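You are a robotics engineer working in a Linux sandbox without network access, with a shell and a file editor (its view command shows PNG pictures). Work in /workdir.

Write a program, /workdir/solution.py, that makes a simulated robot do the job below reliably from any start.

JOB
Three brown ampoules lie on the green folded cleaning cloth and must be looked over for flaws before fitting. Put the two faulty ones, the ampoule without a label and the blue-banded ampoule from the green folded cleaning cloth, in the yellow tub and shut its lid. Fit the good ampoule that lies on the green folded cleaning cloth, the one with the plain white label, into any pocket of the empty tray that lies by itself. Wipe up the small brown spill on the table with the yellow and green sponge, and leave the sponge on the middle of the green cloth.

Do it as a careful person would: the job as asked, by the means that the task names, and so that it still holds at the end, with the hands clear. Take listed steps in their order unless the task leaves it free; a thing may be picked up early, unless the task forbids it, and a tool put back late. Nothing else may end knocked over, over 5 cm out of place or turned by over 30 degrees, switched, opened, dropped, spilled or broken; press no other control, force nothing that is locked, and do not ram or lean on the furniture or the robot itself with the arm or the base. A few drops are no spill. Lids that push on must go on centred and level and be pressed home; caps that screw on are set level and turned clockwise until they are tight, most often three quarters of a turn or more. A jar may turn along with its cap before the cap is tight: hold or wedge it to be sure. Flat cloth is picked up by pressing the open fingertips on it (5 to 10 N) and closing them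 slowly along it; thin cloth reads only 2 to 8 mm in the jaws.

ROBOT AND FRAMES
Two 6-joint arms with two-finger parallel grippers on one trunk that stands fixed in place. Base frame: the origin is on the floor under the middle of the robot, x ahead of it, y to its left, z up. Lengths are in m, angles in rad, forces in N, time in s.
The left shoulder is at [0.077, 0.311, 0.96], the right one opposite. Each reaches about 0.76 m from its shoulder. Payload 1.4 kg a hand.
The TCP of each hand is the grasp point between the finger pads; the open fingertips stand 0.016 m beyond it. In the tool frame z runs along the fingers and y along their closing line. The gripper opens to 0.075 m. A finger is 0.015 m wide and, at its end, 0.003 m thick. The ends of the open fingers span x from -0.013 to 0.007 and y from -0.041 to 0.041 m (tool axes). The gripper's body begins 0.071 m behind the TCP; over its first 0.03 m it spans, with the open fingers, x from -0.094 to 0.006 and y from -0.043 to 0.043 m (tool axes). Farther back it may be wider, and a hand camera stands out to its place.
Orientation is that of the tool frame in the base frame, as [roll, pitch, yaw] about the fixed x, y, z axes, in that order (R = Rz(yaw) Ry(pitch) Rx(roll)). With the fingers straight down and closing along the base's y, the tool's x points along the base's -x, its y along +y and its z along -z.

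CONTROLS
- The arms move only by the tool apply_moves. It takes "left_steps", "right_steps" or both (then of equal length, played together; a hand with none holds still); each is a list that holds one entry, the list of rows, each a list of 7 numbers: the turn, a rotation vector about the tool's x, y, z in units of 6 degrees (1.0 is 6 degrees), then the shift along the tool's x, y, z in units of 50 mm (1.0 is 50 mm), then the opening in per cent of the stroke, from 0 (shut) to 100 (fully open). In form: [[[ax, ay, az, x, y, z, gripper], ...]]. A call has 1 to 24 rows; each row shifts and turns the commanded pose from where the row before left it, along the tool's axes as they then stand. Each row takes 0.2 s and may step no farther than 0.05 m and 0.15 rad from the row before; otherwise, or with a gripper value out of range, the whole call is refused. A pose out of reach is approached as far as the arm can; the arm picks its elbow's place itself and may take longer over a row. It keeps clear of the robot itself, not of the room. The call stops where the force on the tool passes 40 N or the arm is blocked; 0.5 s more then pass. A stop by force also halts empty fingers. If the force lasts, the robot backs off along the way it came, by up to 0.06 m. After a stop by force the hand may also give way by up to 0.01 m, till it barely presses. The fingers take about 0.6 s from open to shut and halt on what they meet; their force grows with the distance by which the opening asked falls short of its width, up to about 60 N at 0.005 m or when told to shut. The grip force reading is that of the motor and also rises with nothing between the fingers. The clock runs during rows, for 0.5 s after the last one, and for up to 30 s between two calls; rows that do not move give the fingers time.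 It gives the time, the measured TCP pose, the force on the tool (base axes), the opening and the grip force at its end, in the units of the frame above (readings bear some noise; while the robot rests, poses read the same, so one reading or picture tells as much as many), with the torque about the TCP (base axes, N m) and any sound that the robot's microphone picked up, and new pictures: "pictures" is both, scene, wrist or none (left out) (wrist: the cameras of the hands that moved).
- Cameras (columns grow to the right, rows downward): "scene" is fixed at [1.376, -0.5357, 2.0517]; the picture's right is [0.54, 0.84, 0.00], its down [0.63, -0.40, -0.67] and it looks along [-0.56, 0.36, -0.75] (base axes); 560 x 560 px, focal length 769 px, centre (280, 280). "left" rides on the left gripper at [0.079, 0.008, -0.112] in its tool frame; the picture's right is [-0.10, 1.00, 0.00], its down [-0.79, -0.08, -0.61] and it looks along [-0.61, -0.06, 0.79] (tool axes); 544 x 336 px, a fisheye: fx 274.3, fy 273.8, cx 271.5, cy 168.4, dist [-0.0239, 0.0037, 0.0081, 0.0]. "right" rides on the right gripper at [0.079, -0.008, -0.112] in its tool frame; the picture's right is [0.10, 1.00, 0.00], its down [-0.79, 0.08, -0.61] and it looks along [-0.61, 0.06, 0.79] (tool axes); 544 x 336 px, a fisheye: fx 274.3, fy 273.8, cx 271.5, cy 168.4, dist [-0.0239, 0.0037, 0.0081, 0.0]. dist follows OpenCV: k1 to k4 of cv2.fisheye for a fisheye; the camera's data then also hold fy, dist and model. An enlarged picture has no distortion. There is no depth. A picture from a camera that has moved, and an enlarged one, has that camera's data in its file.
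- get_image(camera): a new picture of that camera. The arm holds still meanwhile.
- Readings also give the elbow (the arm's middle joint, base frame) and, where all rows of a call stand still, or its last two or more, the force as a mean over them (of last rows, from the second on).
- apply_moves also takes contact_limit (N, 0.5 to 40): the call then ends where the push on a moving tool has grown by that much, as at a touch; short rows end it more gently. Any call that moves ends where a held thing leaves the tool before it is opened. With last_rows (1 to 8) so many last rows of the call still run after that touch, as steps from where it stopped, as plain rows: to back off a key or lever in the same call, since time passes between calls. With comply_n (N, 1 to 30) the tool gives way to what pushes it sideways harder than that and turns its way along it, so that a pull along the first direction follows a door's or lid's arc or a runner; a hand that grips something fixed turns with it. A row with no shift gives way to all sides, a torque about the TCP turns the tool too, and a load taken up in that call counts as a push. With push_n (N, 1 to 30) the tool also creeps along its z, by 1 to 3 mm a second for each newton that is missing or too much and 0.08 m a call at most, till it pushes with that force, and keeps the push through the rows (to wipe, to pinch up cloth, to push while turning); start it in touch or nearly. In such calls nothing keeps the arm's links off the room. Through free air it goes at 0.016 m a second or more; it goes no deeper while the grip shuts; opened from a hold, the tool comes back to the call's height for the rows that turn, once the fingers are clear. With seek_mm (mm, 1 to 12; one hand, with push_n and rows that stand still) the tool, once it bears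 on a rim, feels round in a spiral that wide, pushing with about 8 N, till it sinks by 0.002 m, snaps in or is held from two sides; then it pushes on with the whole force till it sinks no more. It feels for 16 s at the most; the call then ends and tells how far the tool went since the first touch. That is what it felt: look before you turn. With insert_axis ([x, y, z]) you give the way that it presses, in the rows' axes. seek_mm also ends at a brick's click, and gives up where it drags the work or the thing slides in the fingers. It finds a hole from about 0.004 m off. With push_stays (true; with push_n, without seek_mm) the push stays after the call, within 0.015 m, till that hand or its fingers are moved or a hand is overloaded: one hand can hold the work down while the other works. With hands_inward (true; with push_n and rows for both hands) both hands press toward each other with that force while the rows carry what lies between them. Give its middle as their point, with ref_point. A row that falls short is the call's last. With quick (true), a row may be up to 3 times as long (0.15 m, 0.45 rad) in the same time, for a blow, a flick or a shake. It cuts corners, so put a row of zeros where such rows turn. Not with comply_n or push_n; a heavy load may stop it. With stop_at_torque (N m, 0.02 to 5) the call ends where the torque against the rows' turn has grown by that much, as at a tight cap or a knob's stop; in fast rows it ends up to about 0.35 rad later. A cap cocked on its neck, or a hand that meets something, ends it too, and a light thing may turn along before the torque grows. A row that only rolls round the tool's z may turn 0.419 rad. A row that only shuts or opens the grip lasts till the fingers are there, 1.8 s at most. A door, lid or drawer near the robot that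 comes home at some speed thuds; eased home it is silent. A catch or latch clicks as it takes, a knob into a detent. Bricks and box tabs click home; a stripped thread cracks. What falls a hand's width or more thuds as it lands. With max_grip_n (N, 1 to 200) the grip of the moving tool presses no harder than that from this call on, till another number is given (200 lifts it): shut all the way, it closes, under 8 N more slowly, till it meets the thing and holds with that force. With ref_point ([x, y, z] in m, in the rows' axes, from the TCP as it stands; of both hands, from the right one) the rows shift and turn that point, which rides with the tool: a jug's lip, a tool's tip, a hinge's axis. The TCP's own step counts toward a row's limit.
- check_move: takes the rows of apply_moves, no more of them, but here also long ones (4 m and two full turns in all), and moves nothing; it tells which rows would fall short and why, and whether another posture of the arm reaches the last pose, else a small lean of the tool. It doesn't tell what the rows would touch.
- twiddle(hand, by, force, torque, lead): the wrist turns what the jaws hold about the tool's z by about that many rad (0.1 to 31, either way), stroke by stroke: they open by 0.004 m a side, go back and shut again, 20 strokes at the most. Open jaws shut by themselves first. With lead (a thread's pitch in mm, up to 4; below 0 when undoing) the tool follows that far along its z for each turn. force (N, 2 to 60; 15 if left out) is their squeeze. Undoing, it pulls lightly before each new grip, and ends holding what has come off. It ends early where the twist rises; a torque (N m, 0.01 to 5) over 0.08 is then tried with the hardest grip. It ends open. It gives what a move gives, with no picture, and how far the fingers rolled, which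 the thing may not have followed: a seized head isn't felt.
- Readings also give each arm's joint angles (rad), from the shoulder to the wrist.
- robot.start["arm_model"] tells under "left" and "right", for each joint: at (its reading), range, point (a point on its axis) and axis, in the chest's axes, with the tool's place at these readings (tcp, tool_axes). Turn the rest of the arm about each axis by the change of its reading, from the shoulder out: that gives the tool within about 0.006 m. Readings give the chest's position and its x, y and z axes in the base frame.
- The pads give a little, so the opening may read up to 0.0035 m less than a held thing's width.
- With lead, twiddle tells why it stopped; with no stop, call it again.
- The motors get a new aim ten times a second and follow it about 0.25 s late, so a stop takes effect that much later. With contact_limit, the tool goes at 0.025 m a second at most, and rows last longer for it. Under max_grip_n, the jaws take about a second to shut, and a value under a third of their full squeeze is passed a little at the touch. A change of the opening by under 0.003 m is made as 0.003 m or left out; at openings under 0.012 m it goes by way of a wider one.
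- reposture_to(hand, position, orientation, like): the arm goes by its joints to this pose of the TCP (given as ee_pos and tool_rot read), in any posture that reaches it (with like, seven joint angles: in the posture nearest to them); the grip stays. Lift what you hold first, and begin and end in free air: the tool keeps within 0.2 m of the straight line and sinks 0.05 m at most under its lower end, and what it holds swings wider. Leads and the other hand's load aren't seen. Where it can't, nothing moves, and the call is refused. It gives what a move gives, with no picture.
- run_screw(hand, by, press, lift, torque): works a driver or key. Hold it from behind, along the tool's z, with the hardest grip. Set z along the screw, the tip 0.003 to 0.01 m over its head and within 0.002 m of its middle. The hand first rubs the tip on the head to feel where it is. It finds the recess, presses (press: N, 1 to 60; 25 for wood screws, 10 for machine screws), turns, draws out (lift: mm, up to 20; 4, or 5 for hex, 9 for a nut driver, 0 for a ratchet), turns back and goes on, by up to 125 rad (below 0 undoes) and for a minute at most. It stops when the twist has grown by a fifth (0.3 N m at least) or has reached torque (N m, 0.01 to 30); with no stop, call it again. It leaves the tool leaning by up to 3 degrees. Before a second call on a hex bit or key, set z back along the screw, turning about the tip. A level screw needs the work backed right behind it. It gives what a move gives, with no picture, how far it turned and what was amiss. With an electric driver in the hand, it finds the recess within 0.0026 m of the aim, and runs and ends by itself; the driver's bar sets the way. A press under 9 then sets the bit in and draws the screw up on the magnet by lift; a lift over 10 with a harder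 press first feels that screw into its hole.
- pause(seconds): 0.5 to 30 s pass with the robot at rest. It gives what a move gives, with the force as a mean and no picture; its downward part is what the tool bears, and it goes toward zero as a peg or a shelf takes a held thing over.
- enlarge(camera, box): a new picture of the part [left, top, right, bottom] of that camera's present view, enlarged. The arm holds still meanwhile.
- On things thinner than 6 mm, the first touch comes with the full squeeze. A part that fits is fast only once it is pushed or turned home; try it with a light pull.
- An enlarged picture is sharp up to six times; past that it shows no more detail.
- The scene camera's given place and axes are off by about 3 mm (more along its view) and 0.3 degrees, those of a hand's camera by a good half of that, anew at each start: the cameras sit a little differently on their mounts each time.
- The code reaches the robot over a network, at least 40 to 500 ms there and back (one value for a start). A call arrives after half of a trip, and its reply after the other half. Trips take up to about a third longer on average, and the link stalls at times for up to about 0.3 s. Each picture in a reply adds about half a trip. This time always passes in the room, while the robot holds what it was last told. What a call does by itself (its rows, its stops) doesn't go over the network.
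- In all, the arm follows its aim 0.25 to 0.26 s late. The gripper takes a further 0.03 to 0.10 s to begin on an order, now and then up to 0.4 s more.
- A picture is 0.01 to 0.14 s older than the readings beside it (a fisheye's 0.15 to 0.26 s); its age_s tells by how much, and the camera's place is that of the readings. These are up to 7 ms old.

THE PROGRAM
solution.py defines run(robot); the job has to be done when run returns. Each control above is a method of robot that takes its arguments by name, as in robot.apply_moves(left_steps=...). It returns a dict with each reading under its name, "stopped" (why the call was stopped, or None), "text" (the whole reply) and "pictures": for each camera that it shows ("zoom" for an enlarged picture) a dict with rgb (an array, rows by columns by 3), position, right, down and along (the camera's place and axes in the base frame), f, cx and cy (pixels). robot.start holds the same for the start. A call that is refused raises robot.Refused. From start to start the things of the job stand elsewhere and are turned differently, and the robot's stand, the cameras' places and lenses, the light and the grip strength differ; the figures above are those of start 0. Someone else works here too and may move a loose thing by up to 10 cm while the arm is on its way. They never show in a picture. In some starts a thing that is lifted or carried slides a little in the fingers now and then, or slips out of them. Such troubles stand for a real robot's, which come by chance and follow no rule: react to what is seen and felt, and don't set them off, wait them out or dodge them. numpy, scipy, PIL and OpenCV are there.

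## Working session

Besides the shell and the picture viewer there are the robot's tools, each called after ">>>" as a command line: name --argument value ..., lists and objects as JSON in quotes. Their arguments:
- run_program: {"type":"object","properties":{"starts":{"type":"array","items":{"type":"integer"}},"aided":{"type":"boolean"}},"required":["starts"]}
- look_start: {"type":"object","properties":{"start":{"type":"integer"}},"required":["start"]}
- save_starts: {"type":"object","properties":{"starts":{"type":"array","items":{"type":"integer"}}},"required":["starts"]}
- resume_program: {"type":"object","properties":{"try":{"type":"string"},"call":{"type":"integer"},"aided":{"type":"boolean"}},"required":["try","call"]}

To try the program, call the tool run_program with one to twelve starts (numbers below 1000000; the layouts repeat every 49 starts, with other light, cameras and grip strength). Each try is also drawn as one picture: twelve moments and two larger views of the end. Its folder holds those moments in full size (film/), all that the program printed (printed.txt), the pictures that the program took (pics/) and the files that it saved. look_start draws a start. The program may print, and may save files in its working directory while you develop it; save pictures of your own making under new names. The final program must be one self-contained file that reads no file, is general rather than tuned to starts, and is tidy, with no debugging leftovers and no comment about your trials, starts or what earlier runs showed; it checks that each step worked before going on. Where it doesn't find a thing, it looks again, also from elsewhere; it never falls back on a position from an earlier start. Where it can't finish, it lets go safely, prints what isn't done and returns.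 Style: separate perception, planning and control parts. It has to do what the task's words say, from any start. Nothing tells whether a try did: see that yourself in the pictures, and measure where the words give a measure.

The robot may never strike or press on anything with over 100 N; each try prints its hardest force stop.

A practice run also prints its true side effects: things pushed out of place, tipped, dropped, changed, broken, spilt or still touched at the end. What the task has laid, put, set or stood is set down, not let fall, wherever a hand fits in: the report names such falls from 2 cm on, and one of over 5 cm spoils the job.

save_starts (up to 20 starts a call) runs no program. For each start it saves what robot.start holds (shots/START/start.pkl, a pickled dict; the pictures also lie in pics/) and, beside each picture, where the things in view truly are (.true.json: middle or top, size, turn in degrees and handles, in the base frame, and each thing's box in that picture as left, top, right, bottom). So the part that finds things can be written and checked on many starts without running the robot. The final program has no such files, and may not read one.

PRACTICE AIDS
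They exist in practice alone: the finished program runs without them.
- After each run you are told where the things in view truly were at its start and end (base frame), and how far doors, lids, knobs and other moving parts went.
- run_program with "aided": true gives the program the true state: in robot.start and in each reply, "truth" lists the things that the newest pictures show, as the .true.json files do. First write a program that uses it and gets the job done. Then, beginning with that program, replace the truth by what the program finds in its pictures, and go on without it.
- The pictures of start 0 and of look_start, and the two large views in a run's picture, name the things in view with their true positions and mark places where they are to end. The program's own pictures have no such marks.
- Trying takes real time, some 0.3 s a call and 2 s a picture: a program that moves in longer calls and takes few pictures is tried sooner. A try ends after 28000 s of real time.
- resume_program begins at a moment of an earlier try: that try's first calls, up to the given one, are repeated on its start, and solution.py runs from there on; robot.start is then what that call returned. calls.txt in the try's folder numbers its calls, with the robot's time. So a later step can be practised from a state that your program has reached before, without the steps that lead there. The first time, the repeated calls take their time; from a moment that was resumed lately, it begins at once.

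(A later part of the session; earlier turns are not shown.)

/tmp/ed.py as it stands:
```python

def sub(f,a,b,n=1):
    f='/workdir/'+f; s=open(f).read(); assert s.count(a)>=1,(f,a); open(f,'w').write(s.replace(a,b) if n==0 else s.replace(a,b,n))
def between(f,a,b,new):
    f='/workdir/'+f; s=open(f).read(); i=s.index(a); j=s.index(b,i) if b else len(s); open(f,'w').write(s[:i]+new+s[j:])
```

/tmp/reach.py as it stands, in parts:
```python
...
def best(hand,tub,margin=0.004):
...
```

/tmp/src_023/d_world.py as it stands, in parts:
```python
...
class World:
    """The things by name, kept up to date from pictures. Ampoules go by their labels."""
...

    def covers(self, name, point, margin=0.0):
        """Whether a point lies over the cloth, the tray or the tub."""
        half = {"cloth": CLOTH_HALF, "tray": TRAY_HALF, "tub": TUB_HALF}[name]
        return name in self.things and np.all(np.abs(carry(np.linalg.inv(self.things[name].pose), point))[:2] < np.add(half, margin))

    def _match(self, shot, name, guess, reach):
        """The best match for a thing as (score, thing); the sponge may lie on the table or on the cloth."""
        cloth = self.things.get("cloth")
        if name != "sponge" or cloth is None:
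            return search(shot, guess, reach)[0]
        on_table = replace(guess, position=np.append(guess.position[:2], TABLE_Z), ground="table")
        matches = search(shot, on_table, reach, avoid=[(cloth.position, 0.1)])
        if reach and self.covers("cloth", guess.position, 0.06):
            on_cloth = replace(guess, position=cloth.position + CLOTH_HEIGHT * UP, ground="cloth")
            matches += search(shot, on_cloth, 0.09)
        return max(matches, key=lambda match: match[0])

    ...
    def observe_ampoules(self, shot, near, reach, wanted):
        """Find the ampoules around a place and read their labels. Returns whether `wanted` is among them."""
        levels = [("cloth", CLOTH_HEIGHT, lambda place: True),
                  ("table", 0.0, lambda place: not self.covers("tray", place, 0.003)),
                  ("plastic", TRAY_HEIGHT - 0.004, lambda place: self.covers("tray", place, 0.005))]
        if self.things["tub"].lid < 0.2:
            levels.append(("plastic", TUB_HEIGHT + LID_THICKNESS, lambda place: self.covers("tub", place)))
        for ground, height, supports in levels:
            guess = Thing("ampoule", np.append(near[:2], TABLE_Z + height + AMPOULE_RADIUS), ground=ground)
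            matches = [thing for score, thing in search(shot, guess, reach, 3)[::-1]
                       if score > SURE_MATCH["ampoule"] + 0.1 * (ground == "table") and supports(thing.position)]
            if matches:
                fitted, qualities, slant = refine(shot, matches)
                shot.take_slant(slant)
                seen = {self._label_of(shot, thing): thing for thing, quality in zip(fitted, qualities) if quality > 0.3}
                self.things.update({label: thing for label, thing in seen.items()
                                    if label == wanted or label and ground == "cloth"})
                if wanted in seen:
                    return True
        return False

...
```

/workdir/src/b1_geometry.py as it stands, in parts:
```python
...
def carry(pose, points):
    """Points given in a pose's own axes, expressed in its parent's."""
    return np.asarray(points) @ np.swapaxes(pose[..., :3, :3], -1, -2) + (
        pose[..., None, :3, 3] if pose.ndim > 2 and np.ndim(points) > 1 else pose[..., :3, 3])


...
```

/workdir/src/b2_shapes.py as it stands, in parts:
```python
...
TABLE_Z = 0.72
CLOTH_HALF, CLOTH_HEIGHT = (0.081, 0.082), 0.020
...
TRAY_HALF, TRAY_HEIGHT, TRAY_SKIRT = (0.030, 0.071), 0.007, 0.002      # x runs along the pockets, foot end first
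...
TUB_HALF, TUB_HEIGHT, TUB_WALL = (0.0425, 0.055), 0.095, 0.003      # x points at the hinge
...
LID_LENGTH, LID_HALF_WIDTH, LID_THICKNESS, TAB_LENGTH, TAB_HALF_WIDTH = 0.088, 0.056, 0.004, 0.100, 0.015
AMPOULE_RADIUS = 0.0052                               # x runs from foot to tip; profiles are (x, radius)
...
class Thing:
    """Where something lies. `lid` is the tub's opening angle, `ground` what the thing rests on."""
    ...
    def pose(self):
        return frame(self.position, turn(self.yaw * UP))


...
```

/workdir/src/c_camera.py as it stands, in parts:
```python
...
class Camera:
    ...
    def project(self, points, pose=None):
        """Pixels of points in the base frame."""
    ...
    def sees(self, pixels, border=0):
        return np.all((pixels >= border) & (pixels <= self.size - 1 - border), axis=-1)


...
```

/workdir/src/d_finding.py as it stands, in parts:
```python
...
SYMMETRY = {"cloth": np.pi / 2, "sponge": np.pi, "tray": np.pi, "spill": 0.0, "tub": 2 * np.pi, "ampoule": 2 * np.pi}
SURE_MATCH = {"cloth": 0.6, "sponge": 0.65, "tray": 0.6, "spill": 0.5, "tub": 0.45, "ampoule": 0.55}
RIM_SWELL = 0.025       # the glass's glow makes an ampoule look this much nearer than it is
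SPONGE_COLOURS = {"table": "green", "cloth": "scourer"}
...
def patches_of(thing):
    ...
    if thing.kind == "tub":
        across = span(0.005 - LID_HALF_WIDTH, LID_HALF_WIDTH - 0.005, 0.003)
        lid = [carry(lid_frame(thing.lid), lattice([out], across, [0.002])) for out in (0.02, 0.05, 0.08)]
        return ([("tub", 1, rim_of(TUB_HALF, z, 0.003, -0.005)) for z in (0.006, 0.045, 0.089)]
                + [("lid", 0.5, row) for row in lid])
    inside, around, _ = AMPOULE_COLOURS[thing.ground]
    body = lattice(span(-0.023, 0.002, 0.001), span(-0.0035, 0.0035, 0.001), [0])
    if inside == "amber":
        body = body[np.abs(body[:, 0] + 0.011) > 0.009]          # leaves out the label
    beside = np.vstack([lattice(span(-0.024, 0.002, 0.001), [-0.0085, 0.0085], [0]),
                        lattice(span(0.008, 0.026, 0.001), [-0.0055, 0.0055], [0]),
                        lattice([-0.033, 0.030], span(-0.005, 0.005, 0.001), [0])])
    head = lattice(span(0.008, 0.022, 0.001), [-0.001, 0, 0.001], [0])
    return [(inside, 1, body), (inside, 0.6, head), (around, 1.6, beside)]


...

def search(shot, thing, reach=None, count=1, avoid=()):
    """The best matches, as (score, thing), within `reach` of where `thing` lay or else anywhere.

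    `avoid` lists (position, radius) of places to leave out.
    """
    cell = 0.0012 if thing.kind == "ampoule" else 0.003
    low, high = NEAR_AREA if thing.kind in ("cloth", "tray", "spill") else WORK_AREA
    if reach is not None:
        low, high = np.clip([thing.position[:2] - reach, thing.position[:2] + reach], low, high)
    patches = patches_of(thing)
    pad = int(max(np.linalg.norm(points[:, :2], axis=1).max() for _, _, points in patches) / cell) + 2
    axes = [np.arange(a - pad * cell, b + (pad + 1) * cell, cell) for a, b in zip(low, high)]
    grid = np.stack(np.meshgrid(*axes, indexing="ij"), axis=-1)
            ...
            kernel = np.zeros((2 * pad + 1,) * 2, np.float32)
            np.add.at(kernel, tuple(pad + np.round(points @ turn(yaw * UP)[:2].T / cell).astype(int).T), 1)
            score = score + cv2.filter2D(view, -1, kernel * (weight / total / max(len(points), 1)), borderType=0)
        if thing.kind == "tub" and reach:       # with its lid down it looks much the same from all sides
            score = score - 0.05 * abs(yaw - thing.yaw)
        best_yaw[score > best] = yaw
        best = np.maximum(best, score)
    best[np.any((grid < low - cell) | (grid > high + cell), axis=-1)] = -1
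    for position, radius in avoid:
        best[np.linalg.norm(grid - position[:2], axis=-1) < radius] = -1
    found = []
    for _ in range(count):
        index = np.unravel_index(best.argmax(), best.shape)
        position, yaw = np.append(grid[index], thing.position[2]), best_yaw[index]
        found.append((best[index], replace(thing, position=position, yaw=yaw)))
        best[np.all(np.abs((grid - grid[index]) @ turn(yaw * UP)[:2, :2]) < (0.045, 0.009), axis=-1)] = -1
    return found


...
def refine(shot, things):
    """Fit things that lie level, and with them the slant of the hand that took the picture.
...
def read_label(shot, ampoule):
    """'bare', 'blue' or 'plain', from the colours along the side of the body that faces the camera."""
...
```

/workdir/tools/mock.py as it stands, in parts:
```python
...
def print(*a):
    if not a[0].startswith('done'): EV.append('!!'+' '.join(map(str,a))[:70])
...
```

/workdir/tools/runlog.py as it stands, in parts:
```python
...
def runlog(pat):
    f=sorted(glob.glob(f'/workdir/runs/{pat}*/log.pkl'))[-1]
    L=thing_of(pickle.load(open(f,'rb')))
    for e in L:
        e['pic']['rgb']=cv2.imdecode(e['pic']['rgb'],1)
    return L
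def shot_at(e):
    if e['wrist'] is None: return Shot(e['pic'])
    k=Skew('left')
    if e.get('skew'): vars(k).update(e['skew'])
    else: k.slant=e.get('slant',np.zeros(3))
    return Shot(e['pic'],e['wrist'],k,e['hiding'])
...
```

```bash
cd /workdir && grep -n "fit_good\|sight_heel\|lies_seated\|PRINT" runs/023_start181/debug.txt | cut -c1-200 | head -60; for r in 023_start165 023_start172 023_start158 022_start55 022_start91 022_start93 022_start98 022_start166; do echo $r; grep "sight_heel\|lies_seated" runs/$r/debug.txt | sed 's/  */ /g' | cut -c1-170; done
```

```text
20:[  9] PRINT done: find the things
40:[ 30] PRINT   trouble: the right arm found no clear way
43:[ 31] PRINT   trouble: the right arm found no clear way
46:[ 32] PRINT   trouble: the right arm found no clear way
49:[ 33] PRINT   trouble: the right arm found no clear way
52:[ 34] PRINT   trouble: the right arm found no clear way
53:[ 34] PRINT NOT DONE: put the ampoule without a label in the tub (the right arm found no clear way)
80:[ 81] PRINT done: put the blue-banded ampoule in the tub
81:[ 81] PRINT NOT DONE: shut the tub's lid (an earlier step is not done)
82:[ 81] > fit_good_ampoule 
106:[109]     sight_heel L -> [-21.7, 7.9, 29.2] est [0.5, 7.8, 39.2] held [-3.6, 0.2, 11.3] -7
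109:[115]     sight_heel L -> [-20.7, 6.1, 13.1] est [1.2, 6.3, 23.9] held [-3.5, 0.3, 10.7] -7
112:[119]     sight_heel L -> [-22.8, 7.8, 5.6] est [-0.8, 7.7, 16.2] held [-3.2, 0.2, 10.3] -7
115:[123]     sight_heel L -> [-22.9, 7.2, 5.9] est [-1.0, 7.3, 16.6] held [-3.3, 0.2, 10.1] -7
118:[127]     sight_heel L -> [-21.7, 5.7, 5.7] est [0.3, 5.7, 16.5] held [-3.1, 0.4, 10.3] -7
121:[131]     sight_heel L -> [-21.6, 5.6, 5.7] est [0.4, 5.6, 16.3] held [-3.1, 0.3, 10.2] -7
124:[135]     sight_heel L -> [-21.7, 5.7, 5.8] est [0.3, 5.6, 16.4] held [-3.4, 0.2, 10.2] -7
127:[139]     sight_heel L -> [-21.8, 5.7, 5.7] est [0.2, 5.6, 16.4] held [-3.4, 0.2, 10.3] -7
130:[143]     sight_heel L -> [-21.6, 5.6, 5.7] est [0.3, 5.7, 16.3] held [-3.1, -0.1, 10.4] -7
133:[147]     sight_heel L -> [-21.5, 5.7, 5.6] est [0.4, 5.6, 16.3] held [-3.4, -0.0, 10.3] -7
136:[151]     sight_heel L -> [-21.4, 5.7, 5.6] est [0.5, 5.7, 16.3] held [-3.3, 0.1, 10.3] -7
139:[155]     sight_heel L -> [-21.5, 5.6, 5.7] est [0.5, 5.6, 16.4] held [-3.4, -0.1, 10.2] -7
142:[159]     sight_heel L -> [-21.5, 5.7, 5.6] est [0.5, 5.6, 16.2] held [-3.3, 0.1, 10.4] -7
145:[163]     sight_heel L -> [-21.5, 5.7, 5.6] est [0.4, 5.6, 16.3] held [-3.4, 0.1, 10.2] -7
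148:[167]     sight_heel L -> [-21.6, 5.6, 5.7] est [0.4, 5.6, 16.4] held [-3.2, 0.0, 10.3] -7
151:[171]     sight_heel L -> [-21.4, 5.7, 5.6] est [0.6, 5.6, 16.3] held [-3.6, 0.3, 10.1] -7
154:[175]     sight_heel L -> [-21.3, 5.6, 5.7] est [0.7, 5.6, 16.3] held [-3.2, 0.2, 10.3] -7
157:[179]     sight_heel L -> [-21.4, 5.5, 5.6] est [0.6, 5.5, 16.3] held [-3.0, 0.2, 10.6] -7
160:[183]     sight_heel L -> [-21.2, 5.9, 5.8] est [0.8, 5.8, 16.5] held [-3.3, 0.3, 10.3] -7
163:[187]     sight_heel L -> [-21.4, 5.6, 5.7] est [0.6, 5.6, 16.3] held [-3.4, 0.3, 10.2] -7
164:[188] PRINT   trouble: the ampoule's foot did not find a pocket
166:[190] > fit_good_ampoule 
172:[195]     sight_heel L -> [-21.0, 7.8, 27.8] est [0.1, 7.9, 40.2] held [-3.2, 0.2, 9.5] -6
175:[201]     sight_heel L -> [-20.7, 2.4, 15.7] est [0.7, 2.4, 27.5] held [-3.0, 0.0, 9.8] -7
178:[207]     sight_heel L -> [-21.3, 9.4, 9.3] est [-0.1, 9.3, 21.4] held [-3.0, -0.1, 10.1] -7
181:[213]     sight_heel L -> [-20.2, 7.0, 11.1] est [1.0, 7.0, 23.2] held [-3.0, 0.5, 10.2] -7
184:[217]     sight_heel L -> [-20.3, 7.3, 4.9] est [0.9, 7.3, 17.1] held [-3.2, 0.1, 10.0] -7
188:[222]     lies_seated #70 -> False 
191:[226]     lies_seated #72 -> False 
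192:[226] PRINT   trouble: the ampoule does not lie flat in its pocket
194:[228] > fit_good_ampoule 
315:[350] PRINT   trouble: the ampoule was not found
317:[351] > fit_good_ampoule 
491:[538] PRINT   trouble: the ampoule was not found
493:[539] > fit_good_ampoule 
599:[652] PRINT   trouble: the ampoule was not found
600:[652] PRINT NOT DONE: fit the good ampoule into the tray (the ampoule was not found)
627:[698] PRINT done: wipe up the spill
643:[717] PRINT done: leave the sponge on the middle of the cloth
645:[718] PRINT done: clear the hands
023_start165
[124] sight_heel L -> [-25.8, -6.6, 31.6] est [-5.2, -6.6, 44.8] held [-3.7, 0.0, 13.0] -12
[130] sight_heel L -> [-20.0, -7.1, 13.4] est [0.3, -7.2, 27.0] held [-3.7, 0.0, 13.0] -12
[134] sight_heel L -> [-21.6, -7.1, 2.6] est [-1.3, -6.7, 16.2] held [-3.7, 0.0, 13.0] -12
[139] lies_seated #29 -> True 
023_start172
[147] sight_heel L -> [-21.5, -6.3, 27.4] est [-0.5, -6.2, 39.8] held [-2.9, 0.8, 10.9] -11
[153] sight_heel L -> [-21.6, -4.9, 13.0] est [-1.5, -4.9, 26.8] held [-2.6, 1.1, 9.1] -11
[157] sight_heel L -> [-20.5, -6.9, 4.7] est [-0.5, -6.8, 18.6] held [-2.3, 1.2, 8.5] -10
[162] lies_seated #35 -> True 
023_start158
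[126] sight_heel L -> [-22.1, -4.4, 25.5] est [-1.1, -4.5, 38.1] held [-2.5, -0.3, 13.6] -7
[132] sight_heel L -> [-21.9, -5.1, 12.0] est [-1.5, -5.2, 25.4] held [-2.4, -0.5, 13.7] -7
[136] sight_heel L -> [-18.1, -6.5, 0.5] est [1.5, -6.4, 14.9] held [-4.7, -0.5, 16.5] -4
[143] sight_heel L -> [-28.1, -6.8, 8.6] est [-7.0, -6.9, 20.9] held [-3.5, -0.7, 15.2] -7
[149] sight_heel L -> [-21.3, -5.5, 10.8] est [-1.1, -5.5, 24.4] held [-2.9, -0.4, 14.7] -7
[153] sight_heel L -> [-23.6, -6.3, 3.8] est [-3.1, -6.3, 17.0] held [-2.3, -0.5, 13.0] -8
[158] lies_seated #34 -> True 
022_start55
[159] sight_heel L -> [-20.7, -2.1, 31.5] est [0.2, -2.0, 44.0] held [-3.9, -0.8, 12.2] -8 TRUE [-1.0, -1.0, 44.0] tray [396.0, -45.0] ERR [-1.2, 0.9, -0.0]
[164] sight_heel L -> [-20.6, -6.7, 13.4] est [-0.5, -6.6, 27.2] held [-3.9, -1.0, 11.6] -7 TRUE [-0.9, -6.0, 27.0] tray [396.0, -45.0] ERR [-0.4, 0.6, -0.2]
[168] sight_heel L -> [-19.5, -7.1, 2.5] est [0.6, -7.3, 16.3] held [-4.0, -0.9, 12.4] -7 TRUE [-0.9, -8.0, 16.0] tray [396.0, -45.0] ERR [-1.4, -0.8, -0.3]
[173] lies_seated #33 -> True TRUE [1.1, -7.0, 6.0] tray [396.0, -45.0]
022_start91
[161] sight_heel L -> [-23.1, -7.0, 23.7] est [-2.2, -7.0, 36.3] held [-2.6, 1.4, 12.5] -8 TRUE [-3.0, -7.0, 36.0] tray [440.0, -80.0] ERR [-0.8, 0.0, -0.3]
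[167] sight_heel L -> [-20.1, -7.8, 14.6] est [0.1, -7.9, 28.3] held [-2.6, 1.6, 11.8] -8 TRUE [0.0, -8.0, 28.0] tray [440.0, -80.0] ERR [-0.1, -0.1, -0.3]
[173] sight_heel L -> [-22.5, -4.7, 8.9] est [-2.2, -4.7, 22.4] held [-2.5, 2.3, 11.6] -8 TRUE [-2.0, -5.0, 22.0] tray [440.0, -80.0] ERR [0.2, -0.3, -0.4]
[179] sight_heel L -> [-23.8, -4.7, 10.1] est [-3.4, -4.8, 23.6] held [-2.5, 1.9, 11.2] -8 TRUE [-3.0, -5.0, 23.0] tray [440.0, -80.0] ERR [0.4, -0.2, -0.6]
[185] sight_heel L -> [-20.5, -8.3, 11.9] est [-0.3, -8.3, 25.5] held [-2.0, 1.9, 11.5] -8 TRUE [0.0, -8.0, 25.0] tray [440.0, -80.0] ERR [0.3, 0.3, -0.5]
[190] sight_heel L -> [-21.4, -5.9, 10.7] est [-1.1, -5.9, 24.3] held [-2.0, 1.8, 11.6] -8 TRUE [-1.0, -6.0, 23.0] tray [440.0, -80.0] ERR [0.1, -0.1, -1.3]
[194] sight_heel L -> [-22.1, -6.1, 3.6] est [-1.8, -6.2, 17.2] held [-2.0, 1.7, 11.1] -8 TRUE [-1.0, -6.0, 16.0] tray [440.0, -79.0] ERR [0.8, 0.2, -1.2]
[199] lies_seated #41 -> True TRUE [-1.0, -7.0, 6.0] tray [440.0, -79.0]
022_start93
[115] sight_heel L -> [-22.8, -5.5, 26.9] est [-2.3, -5.5, 40.2] held [-3.4, -0.0, 12.6] -6 TRUE [-3.0, -7.0, 37.0] tray [440.0, -30.0] ERR [-0.7, -1.5, -3.2]
[121] sight_heel L -> [-24.7, -7.5, 9.1] est [-3.7, -7.6, 21.6] held [-1.4, -1.9, 15.0] -9 TRUE [-4.0, -8.0, 22.0] tray [440.0, -30.0] ERR [-0.3, -0.4, 0.4]
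[127] sight_heel L -> [-19.6, -5.9, 12.2] est [0.4, -5.8, 26.2] held [-1.4, -1.5, 14.6] -8 TRUE [0.0, -6.0, 25.0] tray [440.0, -30.0] ERR [-0.4, -0.2, -1.2]
[131] sight_heel L -> [-22.9, -7.0, 3.0] est [-2.6, -7.0, 16.5] held [-1.4, -1.5, 14.6] -8 TRUE [-3.0, -7.0, 16.0] tray [441.0, -31.0] ERR [-0.4, -0.0, -0.5]
[136] lies_seated #29 -> True TRUE [-1.0, -7.0, 6.0] tray [441.0, -31.0]
022_start98
[133] sight_heel L -> [-23.7, -6.8, 29.5] est [-2.9, -6.9, 42.4] held [-3.4, 0.0, 12.6] -6 TRUE [-2.0, -7.0, 40.0] tray [440.0, -30.0] ERR [0.9, -0.1, -2.4]
[139] sight_heel L -> [-18.8, -9.6, 16.0] est [1.4, -9.5, 29.8] held [-3.4, 0.0, 12.6] -6 TRUE [2.0, -9.0, 28.0] tray [440.0, -30.0] ERR [0.6, 0.5, -1.8]
[145] sight_heel L -> [-21.1, -7.9, 6.5] est [-0.6, -7.8, 19.7] held [-3.3, 0.6, 13.1] -7 TRUE [0.1, -8.0, 19.0] tray [437.0, -26.0] ERR [0.8, -0.2, -0.7]
[149] sight_heel L -> [-22.0, -6.2, 3.5] est [-1.7, -6.3, 17.2] held [-3.3, 0.6, 13.1] -7 TRUE [-1.9, -6.0, 16.0] tray [438.0, -27.0] ERR [-0.2, 0.2, -1.2]
[154] lies_seated #35 -> True TRUE [-0.9, -7.0, 6.0] tray [438.0, -27.0]
022_start166
[193] sight_heel L -> [-20.4, -7.8, 27.0] est [0.1, -7.7, 40.3] held [-3.6, 0.1, 12.9] -6 TRUE [0.0, -8.0, 39.0] tray [440.0, 20.0] ERR [-0.1, -0.3, -1.3]
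[199] sight_heel L -> [-20.8, -7.8, 14.8] est [-0.6, -7.8, 28.5] held [-3.9, 0.1, 12.9] -6 TRUE [0.0, -8.0, 28.0] tray [440.0, 20.0] ERR [0.6, -0.2, -0.5]
[205] sight_heel L -> [-24.3, -4.7, 7.9] est [-3.8, -4.9, 21.2] held [-3.8, 0.2, 13.0] -6 TRUE [-3.0, -5.0, 20.0] tray [440.0, 20.0] ERR [0.8, -0.1, -1.2]
[211] sight_heel L -> [-20.3, -8.1, 13.3] est [-0.0, -8.1, 26.9] held [-3.6, 0.2, 13.0] -6 TRUE [0.0, -8.0, 26.0] tray [440.0, 20.0] ERR [0.0, 0.1, -0.9]
[215] sight_heel L -> [-22.2, -6.5, 3.6] est [-1.8, -6.4, 17.0] held [-3.4, 0.3, 12.6] -7 TRUE [-1.0, -6.0, 16.0] tray [440.0, 20.0] ERR [0.8, 0.4, -1.0]
[220] lies_seated #45 -> True TRUE [-1.0, -6.0, 6.0] tray [440.0, 20.0]
```

```bash
cd /workdir && ls runs | tr '\n' ' '; ls runs/023_start181 runs/012* | head -40; ls /tmp/*.py /tmp/src* -d
```

```text
004_start39 005_start12 006_start2 007_start12 008_start12 008_start5 009_start12 010_start13 011_start39 012_start39 013_start13 013_start23 013_start39 014_start13 014_start39 015_start27 015_start32 016_start39 017_start39 018_start49 018_start62 018_start72 018_start88 019_start111 019_start117 019_start49 020_start166 020_start55 020_start58 020_start91 020_start93 020_start98 021_start111 021_start55 021_start98 022_start166 022_start55 022_start91 022_start93 022_start98 023_start157 023_start158 023_start165 023_start172 023_start181 023_start188 024_start34 runs/012_start39:
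calls.txt
film
film.png
log.pkl
pics
printed.txt
solution.py

runs/023_start181:
calls.txt
debug.txt
film
film.png
log.pkl
pics
printed.txt
solution.py
/tmp/a.py
/tmp/an.py
/tmp/c.py
/tmp/cal.py
/tmp/col.py
/tmp/e1.py
/tmp/e2.py
/tmp/ed.py
/tmp/exp.py
/tmp/f.py
/tmp/g.py
/tmp/j.py
/tmp/k.py
/tmp/l.py
/tmp/lidreach.py
/tmp/o.py
/tmp/o2.py
/tmp/o3.py
/tmp/o4.py
/tmp/o5.py
/tmp/o6.py
/tmp/o7.py
/tmp/p.py
/tmp/r.py
/tmp/r2.py
/tmp/reach.py
/tmp/s.py
/tmp/src_023
/tmp/t1.py
/tmp/t2.py
/tmp/v.py
/tmp/v2.py
/tmp/x.py
```

```bash
cd /workdir && for r in 010_start13 012_start39 014_start13 016_start39 017_start39 018_start49 019_start49 020_start55 021_start55 022_start55; do echo "=== $r: $(awk '/def lead_into_pocket|def seat_ampoule|def insert/,/raise Trouble/' runs/$r/solution.py | md5sum | cut -c1-6)"; done; awk '/def lead_into_pocket|def seat_ampoule|def insert/,/def sponge_cost/' runs/018_start49/solution.py; for r in runs/01[89]* runs/02[01]*; do echo $r; grep "sight_heel\|lies_seated" $r/debug.txt 2>/dev/null| tail -3 | sed 's/  */ /g' | cut -c1-170; done
```

```text
=== 010_start13: d41d8c
=== 012_start39: d41d8c
=== 014_start13: d41d8c
=== 016_start39: d41d8c
=== 017_start39: d41d8c
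=== 018_start49: cb2653
=== 019_start49: c25bdb
=== 020_start55: c25bdb
=== 021_start55: c25bdb
=== 022_start55: c25bdb
    def lead_into_pocket(self, arm, pocket, slope):
        """Dip the ampoule's foot into a pocket and draw it back to the pocket's end. Returns the pocket."""
        entry, home, pulls = -0.018, -0.0228, 0

        def goal(along, height):
            return seat_pose(self.things["tray"], [along, pocket, height], slope) @ np.linalg.inv(arm.load[2])

        for _ in range(18):
            along, across, height = self.sight_heel(arm)
            if height < 0.009:
                pocket = POCKETS[np.argmin(np.abs(POCKETS - across))]
            aside, square = abs(across - pocket), gap_between(arm.pose, goal(along, height))[1] < 0.05
            if height < 0.0055 and aside < 0.002:
                if along < home or pulls == 4:
                    return pocket
                arm.move(goal(home - 0.004, 0.0032 + 0.0004 * pulls), 0.003)
                pulls += 1
            elif square and aside < 0.0016 and abs(along - entry) < 0.004 and height < 0.014:
                arm.move(goal(entry, 0.0032), 0.003)
            else:
                arm.settle(goal(entry, 0.0105 if height < 0.02 else 0.015), 0.001)
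        raise Trouble("the ampoule's foot did not find a pocket")

    def fit_good_ampoule(self):
        """Put the ampoule into a pocket foot first, let the rest of it sink in, and see that it lies flat."""
        arm = self.fetch("plain", lambda planner, held: choose_pocket(planner, held)[-1],
                         lambda arm: self.inspect(arm, "tray"))
        pocket, slope, _ = choose_pocket(self.planner(arm), arm.load[2])
        self.travel(arm, seat_pose(self.things["tray"], [-0.018, pocket, 0.028], slope) @ np.linalg.inv(arm.load[2]))
        before = self.things["tray"].position
        if not self.glance(arm, "tray") or np.linalg.norm(self.things["tray"].position - before) > 0.03:
            self.inspect(arm, "tray")
            raise Trouble("the tray is no longer where it was")
        pocket, tray = self.lead_into_pocket(arm, pocket, slope), self.things["tray"]
        self.things["plain"] = Thing("ampoule", carry(tray.pose, [0, pocket, SEATED_HEIGHT]), tray.yaw, ground="plastic")
        arm.release(0.02)
        arm.move(shifted(arm.pose, 0.035 * UP), 0.007)
        self.check_seat(arm, pocket)

    def check_seat(self, arm, pocket):
        self.sight_tray(arm)
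        shot = arm.look(carry(self.things["tray"].pose, [0, pocket, SEATED_HEIGHT]), 0.04)
        pose, quality = fit_seated(shot, self.things["tray"], pocket)
        dbg('SEAT', fmt(pose[:3, 3] - [0, pocket, 0]), np.degrees(np.arcsin(pose[2, 0])), quality, true_seat(self))

    def sponge_cost(self, planner, held):
runs/018_start49
[ 56] sight_heel L -> [-18.7, -7.8, 11.1] est [1.6, -7.9, 24.6] held [-1.9, 1.3, 9.3] -2 TRUE [2.0, -8.0, 23.0] tray [440.0, -30.0] ERR [0.4, -0.1, -1.6]
[ 60] sight_heel L -> [-17.6, -6.5, 2.4] est [3.5, -6.6, 14.7] held [-2.6, 1.6, 13.2] -6 TRUE [1.0, -7.0, 17.0] tray [441.0, -30.0] ERR [-2.5, -0.4, 2.3]
[ 64] sight_heel L -> [-22.9, -6.3, 3.1] est [-2.8, -6.2, 16.9] held [-1.9, 1.6, 10.8] -5 TRUE [-3.0, -6.0, 17.0] tray [437.0, -27.0] ERR [-0.2, 0.2, 0.1]
runs/018_start62
[ 58] sight_heel L -> [-19.1, 6.9, 3.2] est [1.2, 7.3, 16.8] held [-3.7, 1.9, 13.2] -9 TRUE [0.9, 7.0, 16.0] tray [326.0, -26.0] ERR [-0.3, -0.2, -0.8]
[ 62] sight_heel L -> [-19.6, 6.5, 3.3] est [0.6, 7.2, 17.0] held [-3.6, 1.8, 13.2] -9 TRUE [0.6, 7.0, 16.0] tray [320.0, -26.0] ERR [0.0, -0.2, -1.0]
[ 66] sight_heel L -> [-19.6, 6.5, 3.3] est [0.6, 7.2, 17.0] held [-3.6, 1.8, 13.2] -9 TRUE [0.6, 7.0, 16.0] tray [320.0, -26.0] ERR [0.0, -0.1, -1.0]
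runs/018_start72
[ 53] sight_heel L -> [-18.9, 6.5, 3.1] est [1.4, 6.5, 16.7] held [-3.5, -0.5, 13.3] -8 TRUE [1.0, 7.0, 16.0] tray [335.0, -28.0] ERR [-0.4, 0.5, -0.7]
[ 57] sight_heel L -> [-18.8, 6.4, 2.8] est [1.5, 5.9, 16.4] held [-3.7, -0.3, 13.8] -8 TRUE [0.2, 6.0, 16.0] tray [327.0, -28.0] ERR [-1.3, 0.1, -0.4]
[ 61] sight_heel L -> [-24.2, 6.8, 4.2] est [-3.7, 6.7, 17.4] held [-2.9, -0.2, 12.3] -9 TRUE [-2.8, 6.1, 16.0] tray [322.0, -25.0] ERR [0.9, -0.6, -1.4]
runs/018_start88
[ 56] sight_heel L -> [-20.0, 6.6, 2.8] est [1.1, 6.1, 15.0] held [-2.6, 0.5, 12.7] -6 TRUE [1.1, 6.0, 15.0] tray [325.0, -29.0] ERR [0.0, -0.1, -0.0]
[ 60] sight_heel L -> [-20.4, 6.5, 2.9] est [0.8, 6.1, 15.1] held [-2.3, 0.2, 12.6] -6 TRUE [0.2, 6.0, 15.0] tray [323.0, -29.0] ERR [-0.6, -0.1, -0.1]
[ 64] sight_heel L -> [-20.7, 6.8, 2.8] est [0.5, 6.3, 15.0] held [-2.4, 0.5, 12.8] -6 TRUE [-0.9, 6.0, 15.0] tray [323.0, -28.0] ERR [-1.4, -0.3, 0.0]
runs/019_start111
[132] sight_heel L -> [-22.1, 7.9, 9.9] est [-0.9, 7.9, 22.1] held [-3.9, -1.6, 10.0] -10 TRUE [-1.0, 8.0, 21.0] tray [340.0, -30.0] ERR [-0.1, 0.1, -1.1]
[136] sight_heel L -> [-20.1, 6.1, 3.5] est [0.9, 6.1, 15.8] held [-3.8, -2.0, 10.1] -9 TRUE [1.0, 6.0, 15.0] tray [340.0, -30.0] ERR [0.1, -0.1, -0.8]
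[141] lies_seated #31 -> True TRUE [-1.0, 6.0, 6.0] tray [341.0, -28.0]
runs/019_start117
[259] sight_heel L -> [-22.1, -6.9, 12.8] est [-1.9, -6.9, 26.4] held [-4.1, 0.1, 12.9] -7 TRUE [-2.0, -7.0, 26.0] tray [440.0, 20.0] ERR [-0.1, -0.1, -0.4]
[263] sight_heel L -> [-22.9, -6.4, 3.4] est [-2.6, -6.5, 16.9] held [-3.9, 0.0, 12.5] -7 TRUE [-2.0, -6.0, 16.0] tray [440.0, 19.0] ERR [0.6, 0.5, -0.9]
[268] lies_seated #55 -> True TRUE [-1.0, -6.0, 6.0] tray [440.0, 19.0]
runs/019_start49
[135] sight_heel L -> [-21.3, -5.3, 12.4] est [-1.7, -5.2, 26.9] held [-1.6, 1.7, 11.9] -4 TRUE [-1.0, -6.0, 25.0] tray [440.0, -30.0] ERR [0.7, -0.8, -1.9]
[139] sight_heel L -> [-21.2, -6.9, 1.7] est [-0.1, -7.0, 14.0] held [-2.3, 1.7, 15.5] -8 TRUE [-2.0, -7.0, 15.0] tray [440.0, -31.0] ERR [-1.9, 0.0, 1.0]
[144] lies_seated #32 -> True TRUE [0.0, -7.0, 6.0] tray [440.0, -31.0]
runs/020_start166
[783] sight_heel L -> [-21.5, -6.7, 11.4] est [-1.2, -6.6, 25.0] held [-2.2, 0.0, 12.3] -6 TRUE [-1.0, -7.0, 24.0] tray [440.0, 20.0] ERR [0.2, -0.4, -1.0]
[787] sight_heel L -> [-22.5, -6.3, 3.0] est [-2.1, -6.2, 16.5] held [-2.2, 0.0, 12.3] -6 TRUE [-2.0, -7.0, 16.0] tray [440.0, 21.0] ERR [0.1, -0.8, -0.5]
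[792] lies_seated #136 -> True TRUE [-1.0, -7.0, 6.0] tray [440.0, 21.0]
runs/020_start55
[169] sight_heel L -> [-21.3, -6.5, 12.7] est [-1.0, -6.5, 26.3] held [-6.2, -0.8, 12.2] -8 TRUE [-2.9, -7.1, 26.0] tray [388.0, -26.0] ERR [-1.9, -0.5, -0.3]
[173] sight_heel L -> [-21.3, -6.2, 2.4] est [-1.1, -6.1, 16.1] held [-5.7, -0.6, 12.4] -7 TRUE [-2.9, -7.1, 16.0] tray [386.0, -25.0] ERR [-1.8, -1.0, -0.1]
[178] lies_seated #44 -> True TRUE [0.2, -7.0, 6.0] tray [386.0, -27.0]
runs/020_start58
[216] sight_heel L -> [-20.4, 6.2, 11.1] est [-0.1, 6.3, 24.7] held [-4.2, 2.3, 9.5] -8 TRUE [-0.2, 7.0, 24.0] tray [341.0, -23.0] ERR [-0.1, 0.7, -0.7]
[220] sight_heel L -> [-20.4, 6.5, 3.5] est [-0.2, 6.9, 17.2] held [-4.3, 2.5, 9.5] -8 TRUE [-0.2, 6.0, 16.0] tray [341.0, -21.0] ERR [-0.0, -0.9, -1.2]
[225] lies_seated #65 -> True TRUE [0.8, 6.0, 6.0] tray [341.0, -19.0]
runs/020_start91
[164] sight_heel L -> [-19.9, -7.0, 11.0] est [0.3, -7.0, 24.6] held [-3.7, 1.5, 11.9] -7 TRUE [0.0, -7.0, 24.0] tray [440.0, -80.0] ERR [-0.3, 0.0, -0.6]
[168] sight_heel L -> [-21.4, -6.2, 3.3] est [-1.2, -6.1, 17.0] held [-3.7, 1.6, 11.9] -7 TRUE [-2.0, -6.0, 16.0] tray [440.0, -79.0] ERR [-0.8, 0.1, -1.0]
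[173] lies_seated #34 -> True TRUE [-1.0, -7.0, 6.0] tray [440.0, -79.0]
runs/020_start93
[115] sight_heel L -> [-23.0, -8.0, 12.2] est [-2.7, -8.1, 25.7] held [-2.2, -1.5, 12.9] -6 TRUE [-2.0, -8.0, 24.0] tray [440.0, -30.0] ERR [0.7, 0.1, -1.7]
[119] sight_heel L -> [-23.4, -6.6, 3.2] est [-3.1, -6.5, 16.8] held [-2.2, -1.5, 12.9] -6 TRUE [-3.0, -6.0, 16.0] tray [439.0, -30.0] ERR [0.1, 0.5, -0.8]
[124] lies_seated #25 -> True TRUE [-1.0, -6.0, 6.0] tray [439.0, -30.0]
runs/020_start98
[125] sight_heel L -> [-22.2, -6.5, 11.2] est [-1.4, -6.6, 23.9] held [-3.8, 0.3, 14.0] -8 TRUE [-2.0, -7.0, 24.0] tray [440.0, -30.0] ERR [-0.6, -0.4, 0.1]
[129] sight_heel L -> [-21.8, -6.7, 3.3] est [-1.6, -6.6, 16.8] held [-3.8, 0.3, 14.0] -8 TRUE [-2.0, -6.0, 17.0] tray [440.0, -30.0] ERR [-0.4, 0.6, 0.2]
[134] lies_seated #29 -> True TRUE [-1.0, -7.0, 6.0] tray [440.0, -30.0]
runs/021_start111
runs/021_start55
runs/021_start98
```

```bash
cd /workdir && cat tools/runlog.py tools/vis.py; python3 /tmp/f.py | head -20
```

```text
def thing_of(v):
    if isinstance(v,tuple) and len(v)==6 and isinstance(v[0],str) and v[0]=='Thing': return Thing(*v[1:])
    if isinstance(v,dict): return {k:thing_of(x) for k,x in v.items()}
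    if isinstance(v,(list,tuple)): return type(v)(thing_of(x) for x in v)
    return v
def runlog(pat):
    f=sorted(glob.glob(f'/workdir/runs/{pat}*/log.pkl'))[-1]
    L=thing_of(pickle.load(open(f,'rb')))
    for e in L:
        e['pic']['rgb']=cv2.imdecode(e['pic']['rgb'],1)
    return L
def shot_at(e):
    if e['wrist'] is None: return Shot(e['pic'])
    k=Skew('left')
    if e.get('skew'): vars(k).update(e['skew'])
    else: k.slant=e.get('slant',np.zeros(3))
    return Shot(e['pic'],e['wrist'],k,e['hiding'])
def bgr(e): return np.ascontiguousarray(e['pic']['rgb'][...,::-1])
def draw(shot,rgb,parts,pose=None,col=(0,0,255)):
    im=np.ascontiguousarray(rgb[...,::-1])
    for c,k in parts:
        w,p,n=silhouette(shot.camera,pose if pose is not None else shot.camera.pose,k,90)
        for q in p:
            if abs(q).max()<2000: cv2.circle(im,tuple((q*16).round().astype(int)),12,col,-1,cv2.LINE_AA,4)
    return im
def hiding(W,op): return [carry(W,p) for p in (finger_points(1,op,0.01),finger_points(-1,op,0.01),palm_points(0.02)[:, :])]
def rpose(r,h): return frame(r[h+'_ee_pos'],Rotation.from_euler('xyz',r[h+'_tool_rot']).as_matrix())
def shot_of(pic,cam,r):
    if cam=='scene': return Shot(pic)
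    W=rpose(r,cam); return Shot(pic,W,Skew(cam),hiding(W,r[cam+'_opening']))
74 [(0.34, [31, -47, 0], -98), (0.33, [-1, 0, 0], 0), (0.33, [-40, -47, 0], -90)] [('table', array([0.67]))]
76 [(0.46, [-1, -1, 0], 0), (0.44, [62, -134, 0], -90), (0.33, [32, -51, 0], 90)] [('table', array([0.71]))]
81 [(0.49, [101, -134, 0], 0), (0.33, [-8, -144, 0], 172), (0.31, [23, -82, 0], -8)] [('table', array([0.47]))]
83 [(0.46, [73, -160, 0], -75), (0.35, [57, -141, 0], -15), (0.35, [-5, -169, 0], 90)] []
85 [(0.28, [-19, 19, 0], -90), (0.28, [-6, 25, 0], -45), (0.27, [82, 95, 0], 172)] []
87 [(0.36, [31, -47, 0], -98), (0.32, [5, 110, 0], 0), (0.32, [-1, 1, 0], 0)] []
89 [(0.54, [85, -130, 0], 7), (0.45, [-2, 0, 0], 0), (0.42, [130, -124, 0], 0)] [('table', array([0.58]))]
91 [(0.44, [71, -133, 0], -165), (0.36, [68, -149, 0], -120), (0.35, [-28, -147, 0], 0)] [('table', array([0.69]))]
93 [(0.6, [61, -151, 0], 90), (0.5, [184, 45, 0], 67), (0.49, [209, 41, 0], 67)] [('table', array([0.64]))]
95 [(0.27, [-84, 209, 0], 97), (0.26, [5, 100, 0], -8), (0.24, [73, 88, 0], 0)] []
136 [(0.43, [0, 0, 0], -8), (0.33, [100, 107, 0], 172), (0.3, [143, 216, 0], 90)] []
156 [(0.62, [61, -152, 0], 90), (0.5, [183, 45, 0], 67), (0.49, [208, 41, 0], 67)] [('table', array([0.37, 0.64]))]
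158 [(0.44, [73, -132, 0], -165), (0.36, [68, -148, 0], -120), (0.35, [-11, -147, 0], -180)] [('table', array([0.69]))]
193 [(0.61, [61, -151, 0], 90), (0.49, [183, 41, 0], -105), (0.48, [209, 41, 0], 67)] [('table', array([0.44, 0.68]))]
197 [(0.27, [13, 103, 0], -8), (0.26, [-87, 210, 0], 97), (0.24, [75, 92, 0], 0)] []
203 [(0.44, [73, -133, 0], 15), (0.37, [68, -148, 0], -120), (0.35, [-11, -147, 0], -180)] [('table', array([0.7]))]
224 [(0.44, [0, 0, 0], -8), (0.3, [-64, -28, 0], 172), (0.3, [142, 195, 0], -98)] []
240 [(0.6, [62, -152, 0], 90), (0.5, [184, 41, 0], -105), (0.48, [212, 45, 0], 75)] [('table', array([0.33, 0.67]))]
242 [(0.43, [73, -133, 0], 15), (0.36, [67, -149, 0], -120), (0.35, [-3, -3, 0], -15)] [('table', array([0.71]))]
```

View /tmp/v.png

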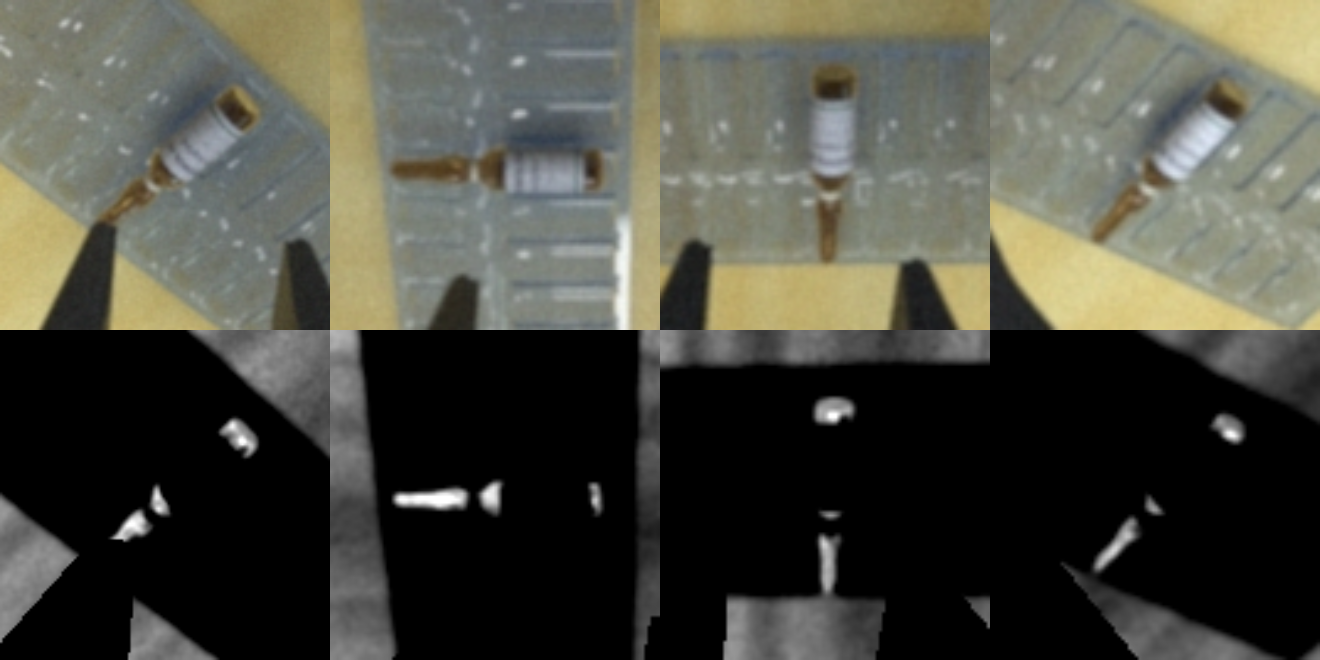

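```bash
cd /workdir && python3 - <<'E'
exec(open('/tmp/ed.py').read())
f='src/d_finding.py'
sub(f,'''SURE_MATCH = {"cloth": 0.6, "sponge": 0.65, "tray": 0.6, "spill": 0.5, "tub": 0.45, "ampoule": 0.55}
''','''SURE_MATCH = {"cloth": 0.6, "sponge": 0.65, "tray": 0.6, "spill": 0.5, "tub": 0.45}
SURE_AMPOULE = {"cloth": 0.55, "table": 0.65, "plastic": 0.33}      # by the ground that it lies on
''')
sub(f,'''def search(shot, thing, reach=None, count=1, avoid=()):
    """The best matches, as (score, thing), within `reach` of where `thing` lay or else anywhere.

    `avoid` lists (position, radius) of places to leave out.
    """''','''def search(shot, thing, reach=None, count=1, allowed=None):
    """The best matches, as (score, thing), within `reach` of where `thing` lay or else anywhere.

    `allowed(places)` tells where it can lie at all.
    """''')
sub(f,'''    for position, radius in avoid:
        best[np.linalg.norm(grid - position[:2], axis=-1) < radius] = -1
''','''    if allowed:
        best[~allowed(grid)] = -1
''')
sub(f,'''        body = body[np.abs(body[:, 0] + 0.011) > 0.009]          # leaves out the label''','''        body = body[(np.abs(body[:, 0] + 0.011) > 0.0095) & (np.abs(body[:, 1]) < 0.003)]      # leaves out the label''')
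f='src/d_world.py'
between(f,'    def covers(self','    def _match(','''    def covers(self, name, places, margin=0.0):
        """Whether places lie over the cloth, the tray or the tub."""
        thing, half = self.things[name], {"cloth": CLOTH_HALF, "tray": TRAY_HALF, "tub": TUB_HALF}[name]
        local = (places[..., :2] - thing.position[:2]) @ thing.pose[:2, :2]
        return np.all(np.abs(local) < np.add(half, margin), axis=-1)

''')
sub(f,"avoid=[(cloth.position, 0.1)])",'allowed=lambda places: ~self.covers("cloth", places, 0.02))')
between(f,'        levels = [("cloth", CLOTH_HEIGHT, lambda place: True),','            if matches:\n                fitted, qualities, slant','''        levels = [("cloth", CLOTH_HEIGHT, None),
                  ("plastic", TRAY_HEIGHT - 0.005, lambda places: self.covers("tray", places, 0.003)),
                  ("table", 0.0, lambda places: ~self.covers("tray", places, 0.003))]
        if self.things["tub"].lid < 0.2:
            levels.append(("plastic", TUB_HEIGHT + LID_THICKNESS, lambda places: self.covers("tub", places)))
        for ground, height, allowed in levels:
            guess = Thing("ampoule", np.append(near[:2], TABLE_Z + height + AMPOULE_RADIUS), ground=ground)
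            matches = [thing for score, thing in search(shot, guess, reach, 3, allowed)[::-1] if score > SURE_AMPOULE[ground]]
''')
E
cat > /tmp/f.py <<'E'
exec(open('/workdir/tools/lib.py').read())
L=runlog('023_start181')
out=[]
for i,e in enumerate(L):
    if i<73 or i>245: continue
    for u in e.get('uses',[]):
        if u[0]=='observe_ampoules':
            things,near,reach,wanted=u[1]
            s=shot_at(e); tray=things['tray']; true=carry(tray.pose,[0.002,0.0065,0.008])
            if not s.camera.sees(s.camera.project(true),30) or np.linalg.norm((true-near)[:2],np.inf)>reach: continue
            w=World(); w.things.update(things)
            g=Thing('ampoule',np.append(near[:2],TABLE_Z+TRAY_HEIGHT-0.005+AMPOULE_RADIUS),ground='plastic')
            m=search(s,g,reach,3,lambda p:w.covers('tray',p,0.003))
            f,q,_=refine(s,[m[0][1]])
            ok=w.observe_ampoules(s,near,reach,wanted)
            print(i,[(round(float(sc),2),((t.position-true)*1000).round().astype(int).tolist(),round(np.degrees(t.yaw))) for sc,t in m[:2]],np.round(q,2),(f[0].position-true)*1000,round(np.degrees(f[0].yaw-tray.yaw)),read_label(s,f[0]),ok,ok and w.things['plain'].ground)
E
python3 /tmp/f.py
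```

```text
74 [(0.4, [1, -2, -1], 0), (0.35, [28, -61, -1], 83)] [0.63] [-0.2217 -0.3925 -0.8   ] 0 plain True plastic
76 [(0.56, [-1, -1, -1], 0), (0.3, [10, 21, -1], 97)] [0.5] [-1.0365 -0.1976 -0.8   ] -1 plain True plastic
81 [(0.32, [1, -2, -1], 0), (0.29, [25, 17, -1], 60)] [0.63] [ 0.3624 -0.5478 -0.8   ] -2 plain False False
83 [(0.33, [0, 0, -1], 0), (0.29, [28, -77, -1], -45)] [0.56] [ 0.4657 -0.6525 -0.8   ] 1 plain True plastic
85 [(0.29, [-20, 4, -1], 52), (0.28, [-20, 20, -1], 90)] [0.21] [-18.2271   4.78    -0.8   ] 54 plain False False
87 [(0.35, [0, -1, -1], 0), (0.32, [29, -59, -1], 83)] [0.55] [-0.1268 -0.4437 -0.8   ] 0 plain True plastic
89 [(0.54, [0, -2, -1], 0), (0.34, [28, -60, -1], 90)] [0.68] [ 0.3018 -0.9084 -0.8   ] -1 plain True plastic
91 [(0.3, [28, -61, -1], 83), (0.3, [-23, 1, -1], -53)] [0.39] [ 29.0693 -60.5161  -0.8   ] 91 bare False False
93 [(0.54, [-1, -1, -1], 0), (0.35, [29, -60, -1], 90)] [0.59] [-0.5744 -0.5088 -0.8   ] -2 plain True plastic
95 [(0.22, [-5, 12, -1], -53), (0.16, [29, 31, -1], -98)] [0.] [-5.0815 11.8074 -0.8   ] -51 plain False False
136 [(0.48, [0, -2, -1], -8), (0.21, [-3, 13, -1], 30)] [0.63] [ 1.0143 -1.8263 -0.8   ] -4 plain True plastic
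156 [(0.52, [0, -1, -1], 0), (0.31, [27, -80, -1], -38)] [0.59] [-0.5915 -0.616  -0.8   ] -2 plain True plastic
158 [(0.35, [-2, -6, -1], -15), (0.31, [28, -61, -1], 83)] [0.25] [-2.3473 -7.9434 -0.8   ] -18 plain False False
193 [(0.54, [0, -2, -1], 0), (0.31, [27, -81, -1], -38)] [0.55] [-0.5108 -0.3819 -0.8   ] -2 plain True plastic
197 [(0.21, [-8, 26, -1], -45), (0.15, [22, 38, -1], -98)] [0.] [-8.2076 25.8988 -0.8   ] -44 bare False False
203 [(0.33, [-23, 2, -1], -45), (0.31, [29, -60, -1], 83)] [0.08] [-20.8194   4.4264  -0.8   ] -44 plain False False
224 [(0.48, [1, -3, -1], -8), (0.25, [30, -16, -1], -38)] [0.64] [ 1.0858 -1.9884 -0.8   ] -4 plain True plastic
240 [(0.53, [-1, -1, -1], 0), (0.34, [29, -60, -1], 90)] [0.6] [-0.6208 -0.4724 -0.8   ] -2 plain True plastic
242 [(0.36, [-1, -4, -1], -15), (0.31, [29, -60, -1], 83)] [0.26] [-1.0181 -4.2162 -0.8   ] -14 plain False False
```

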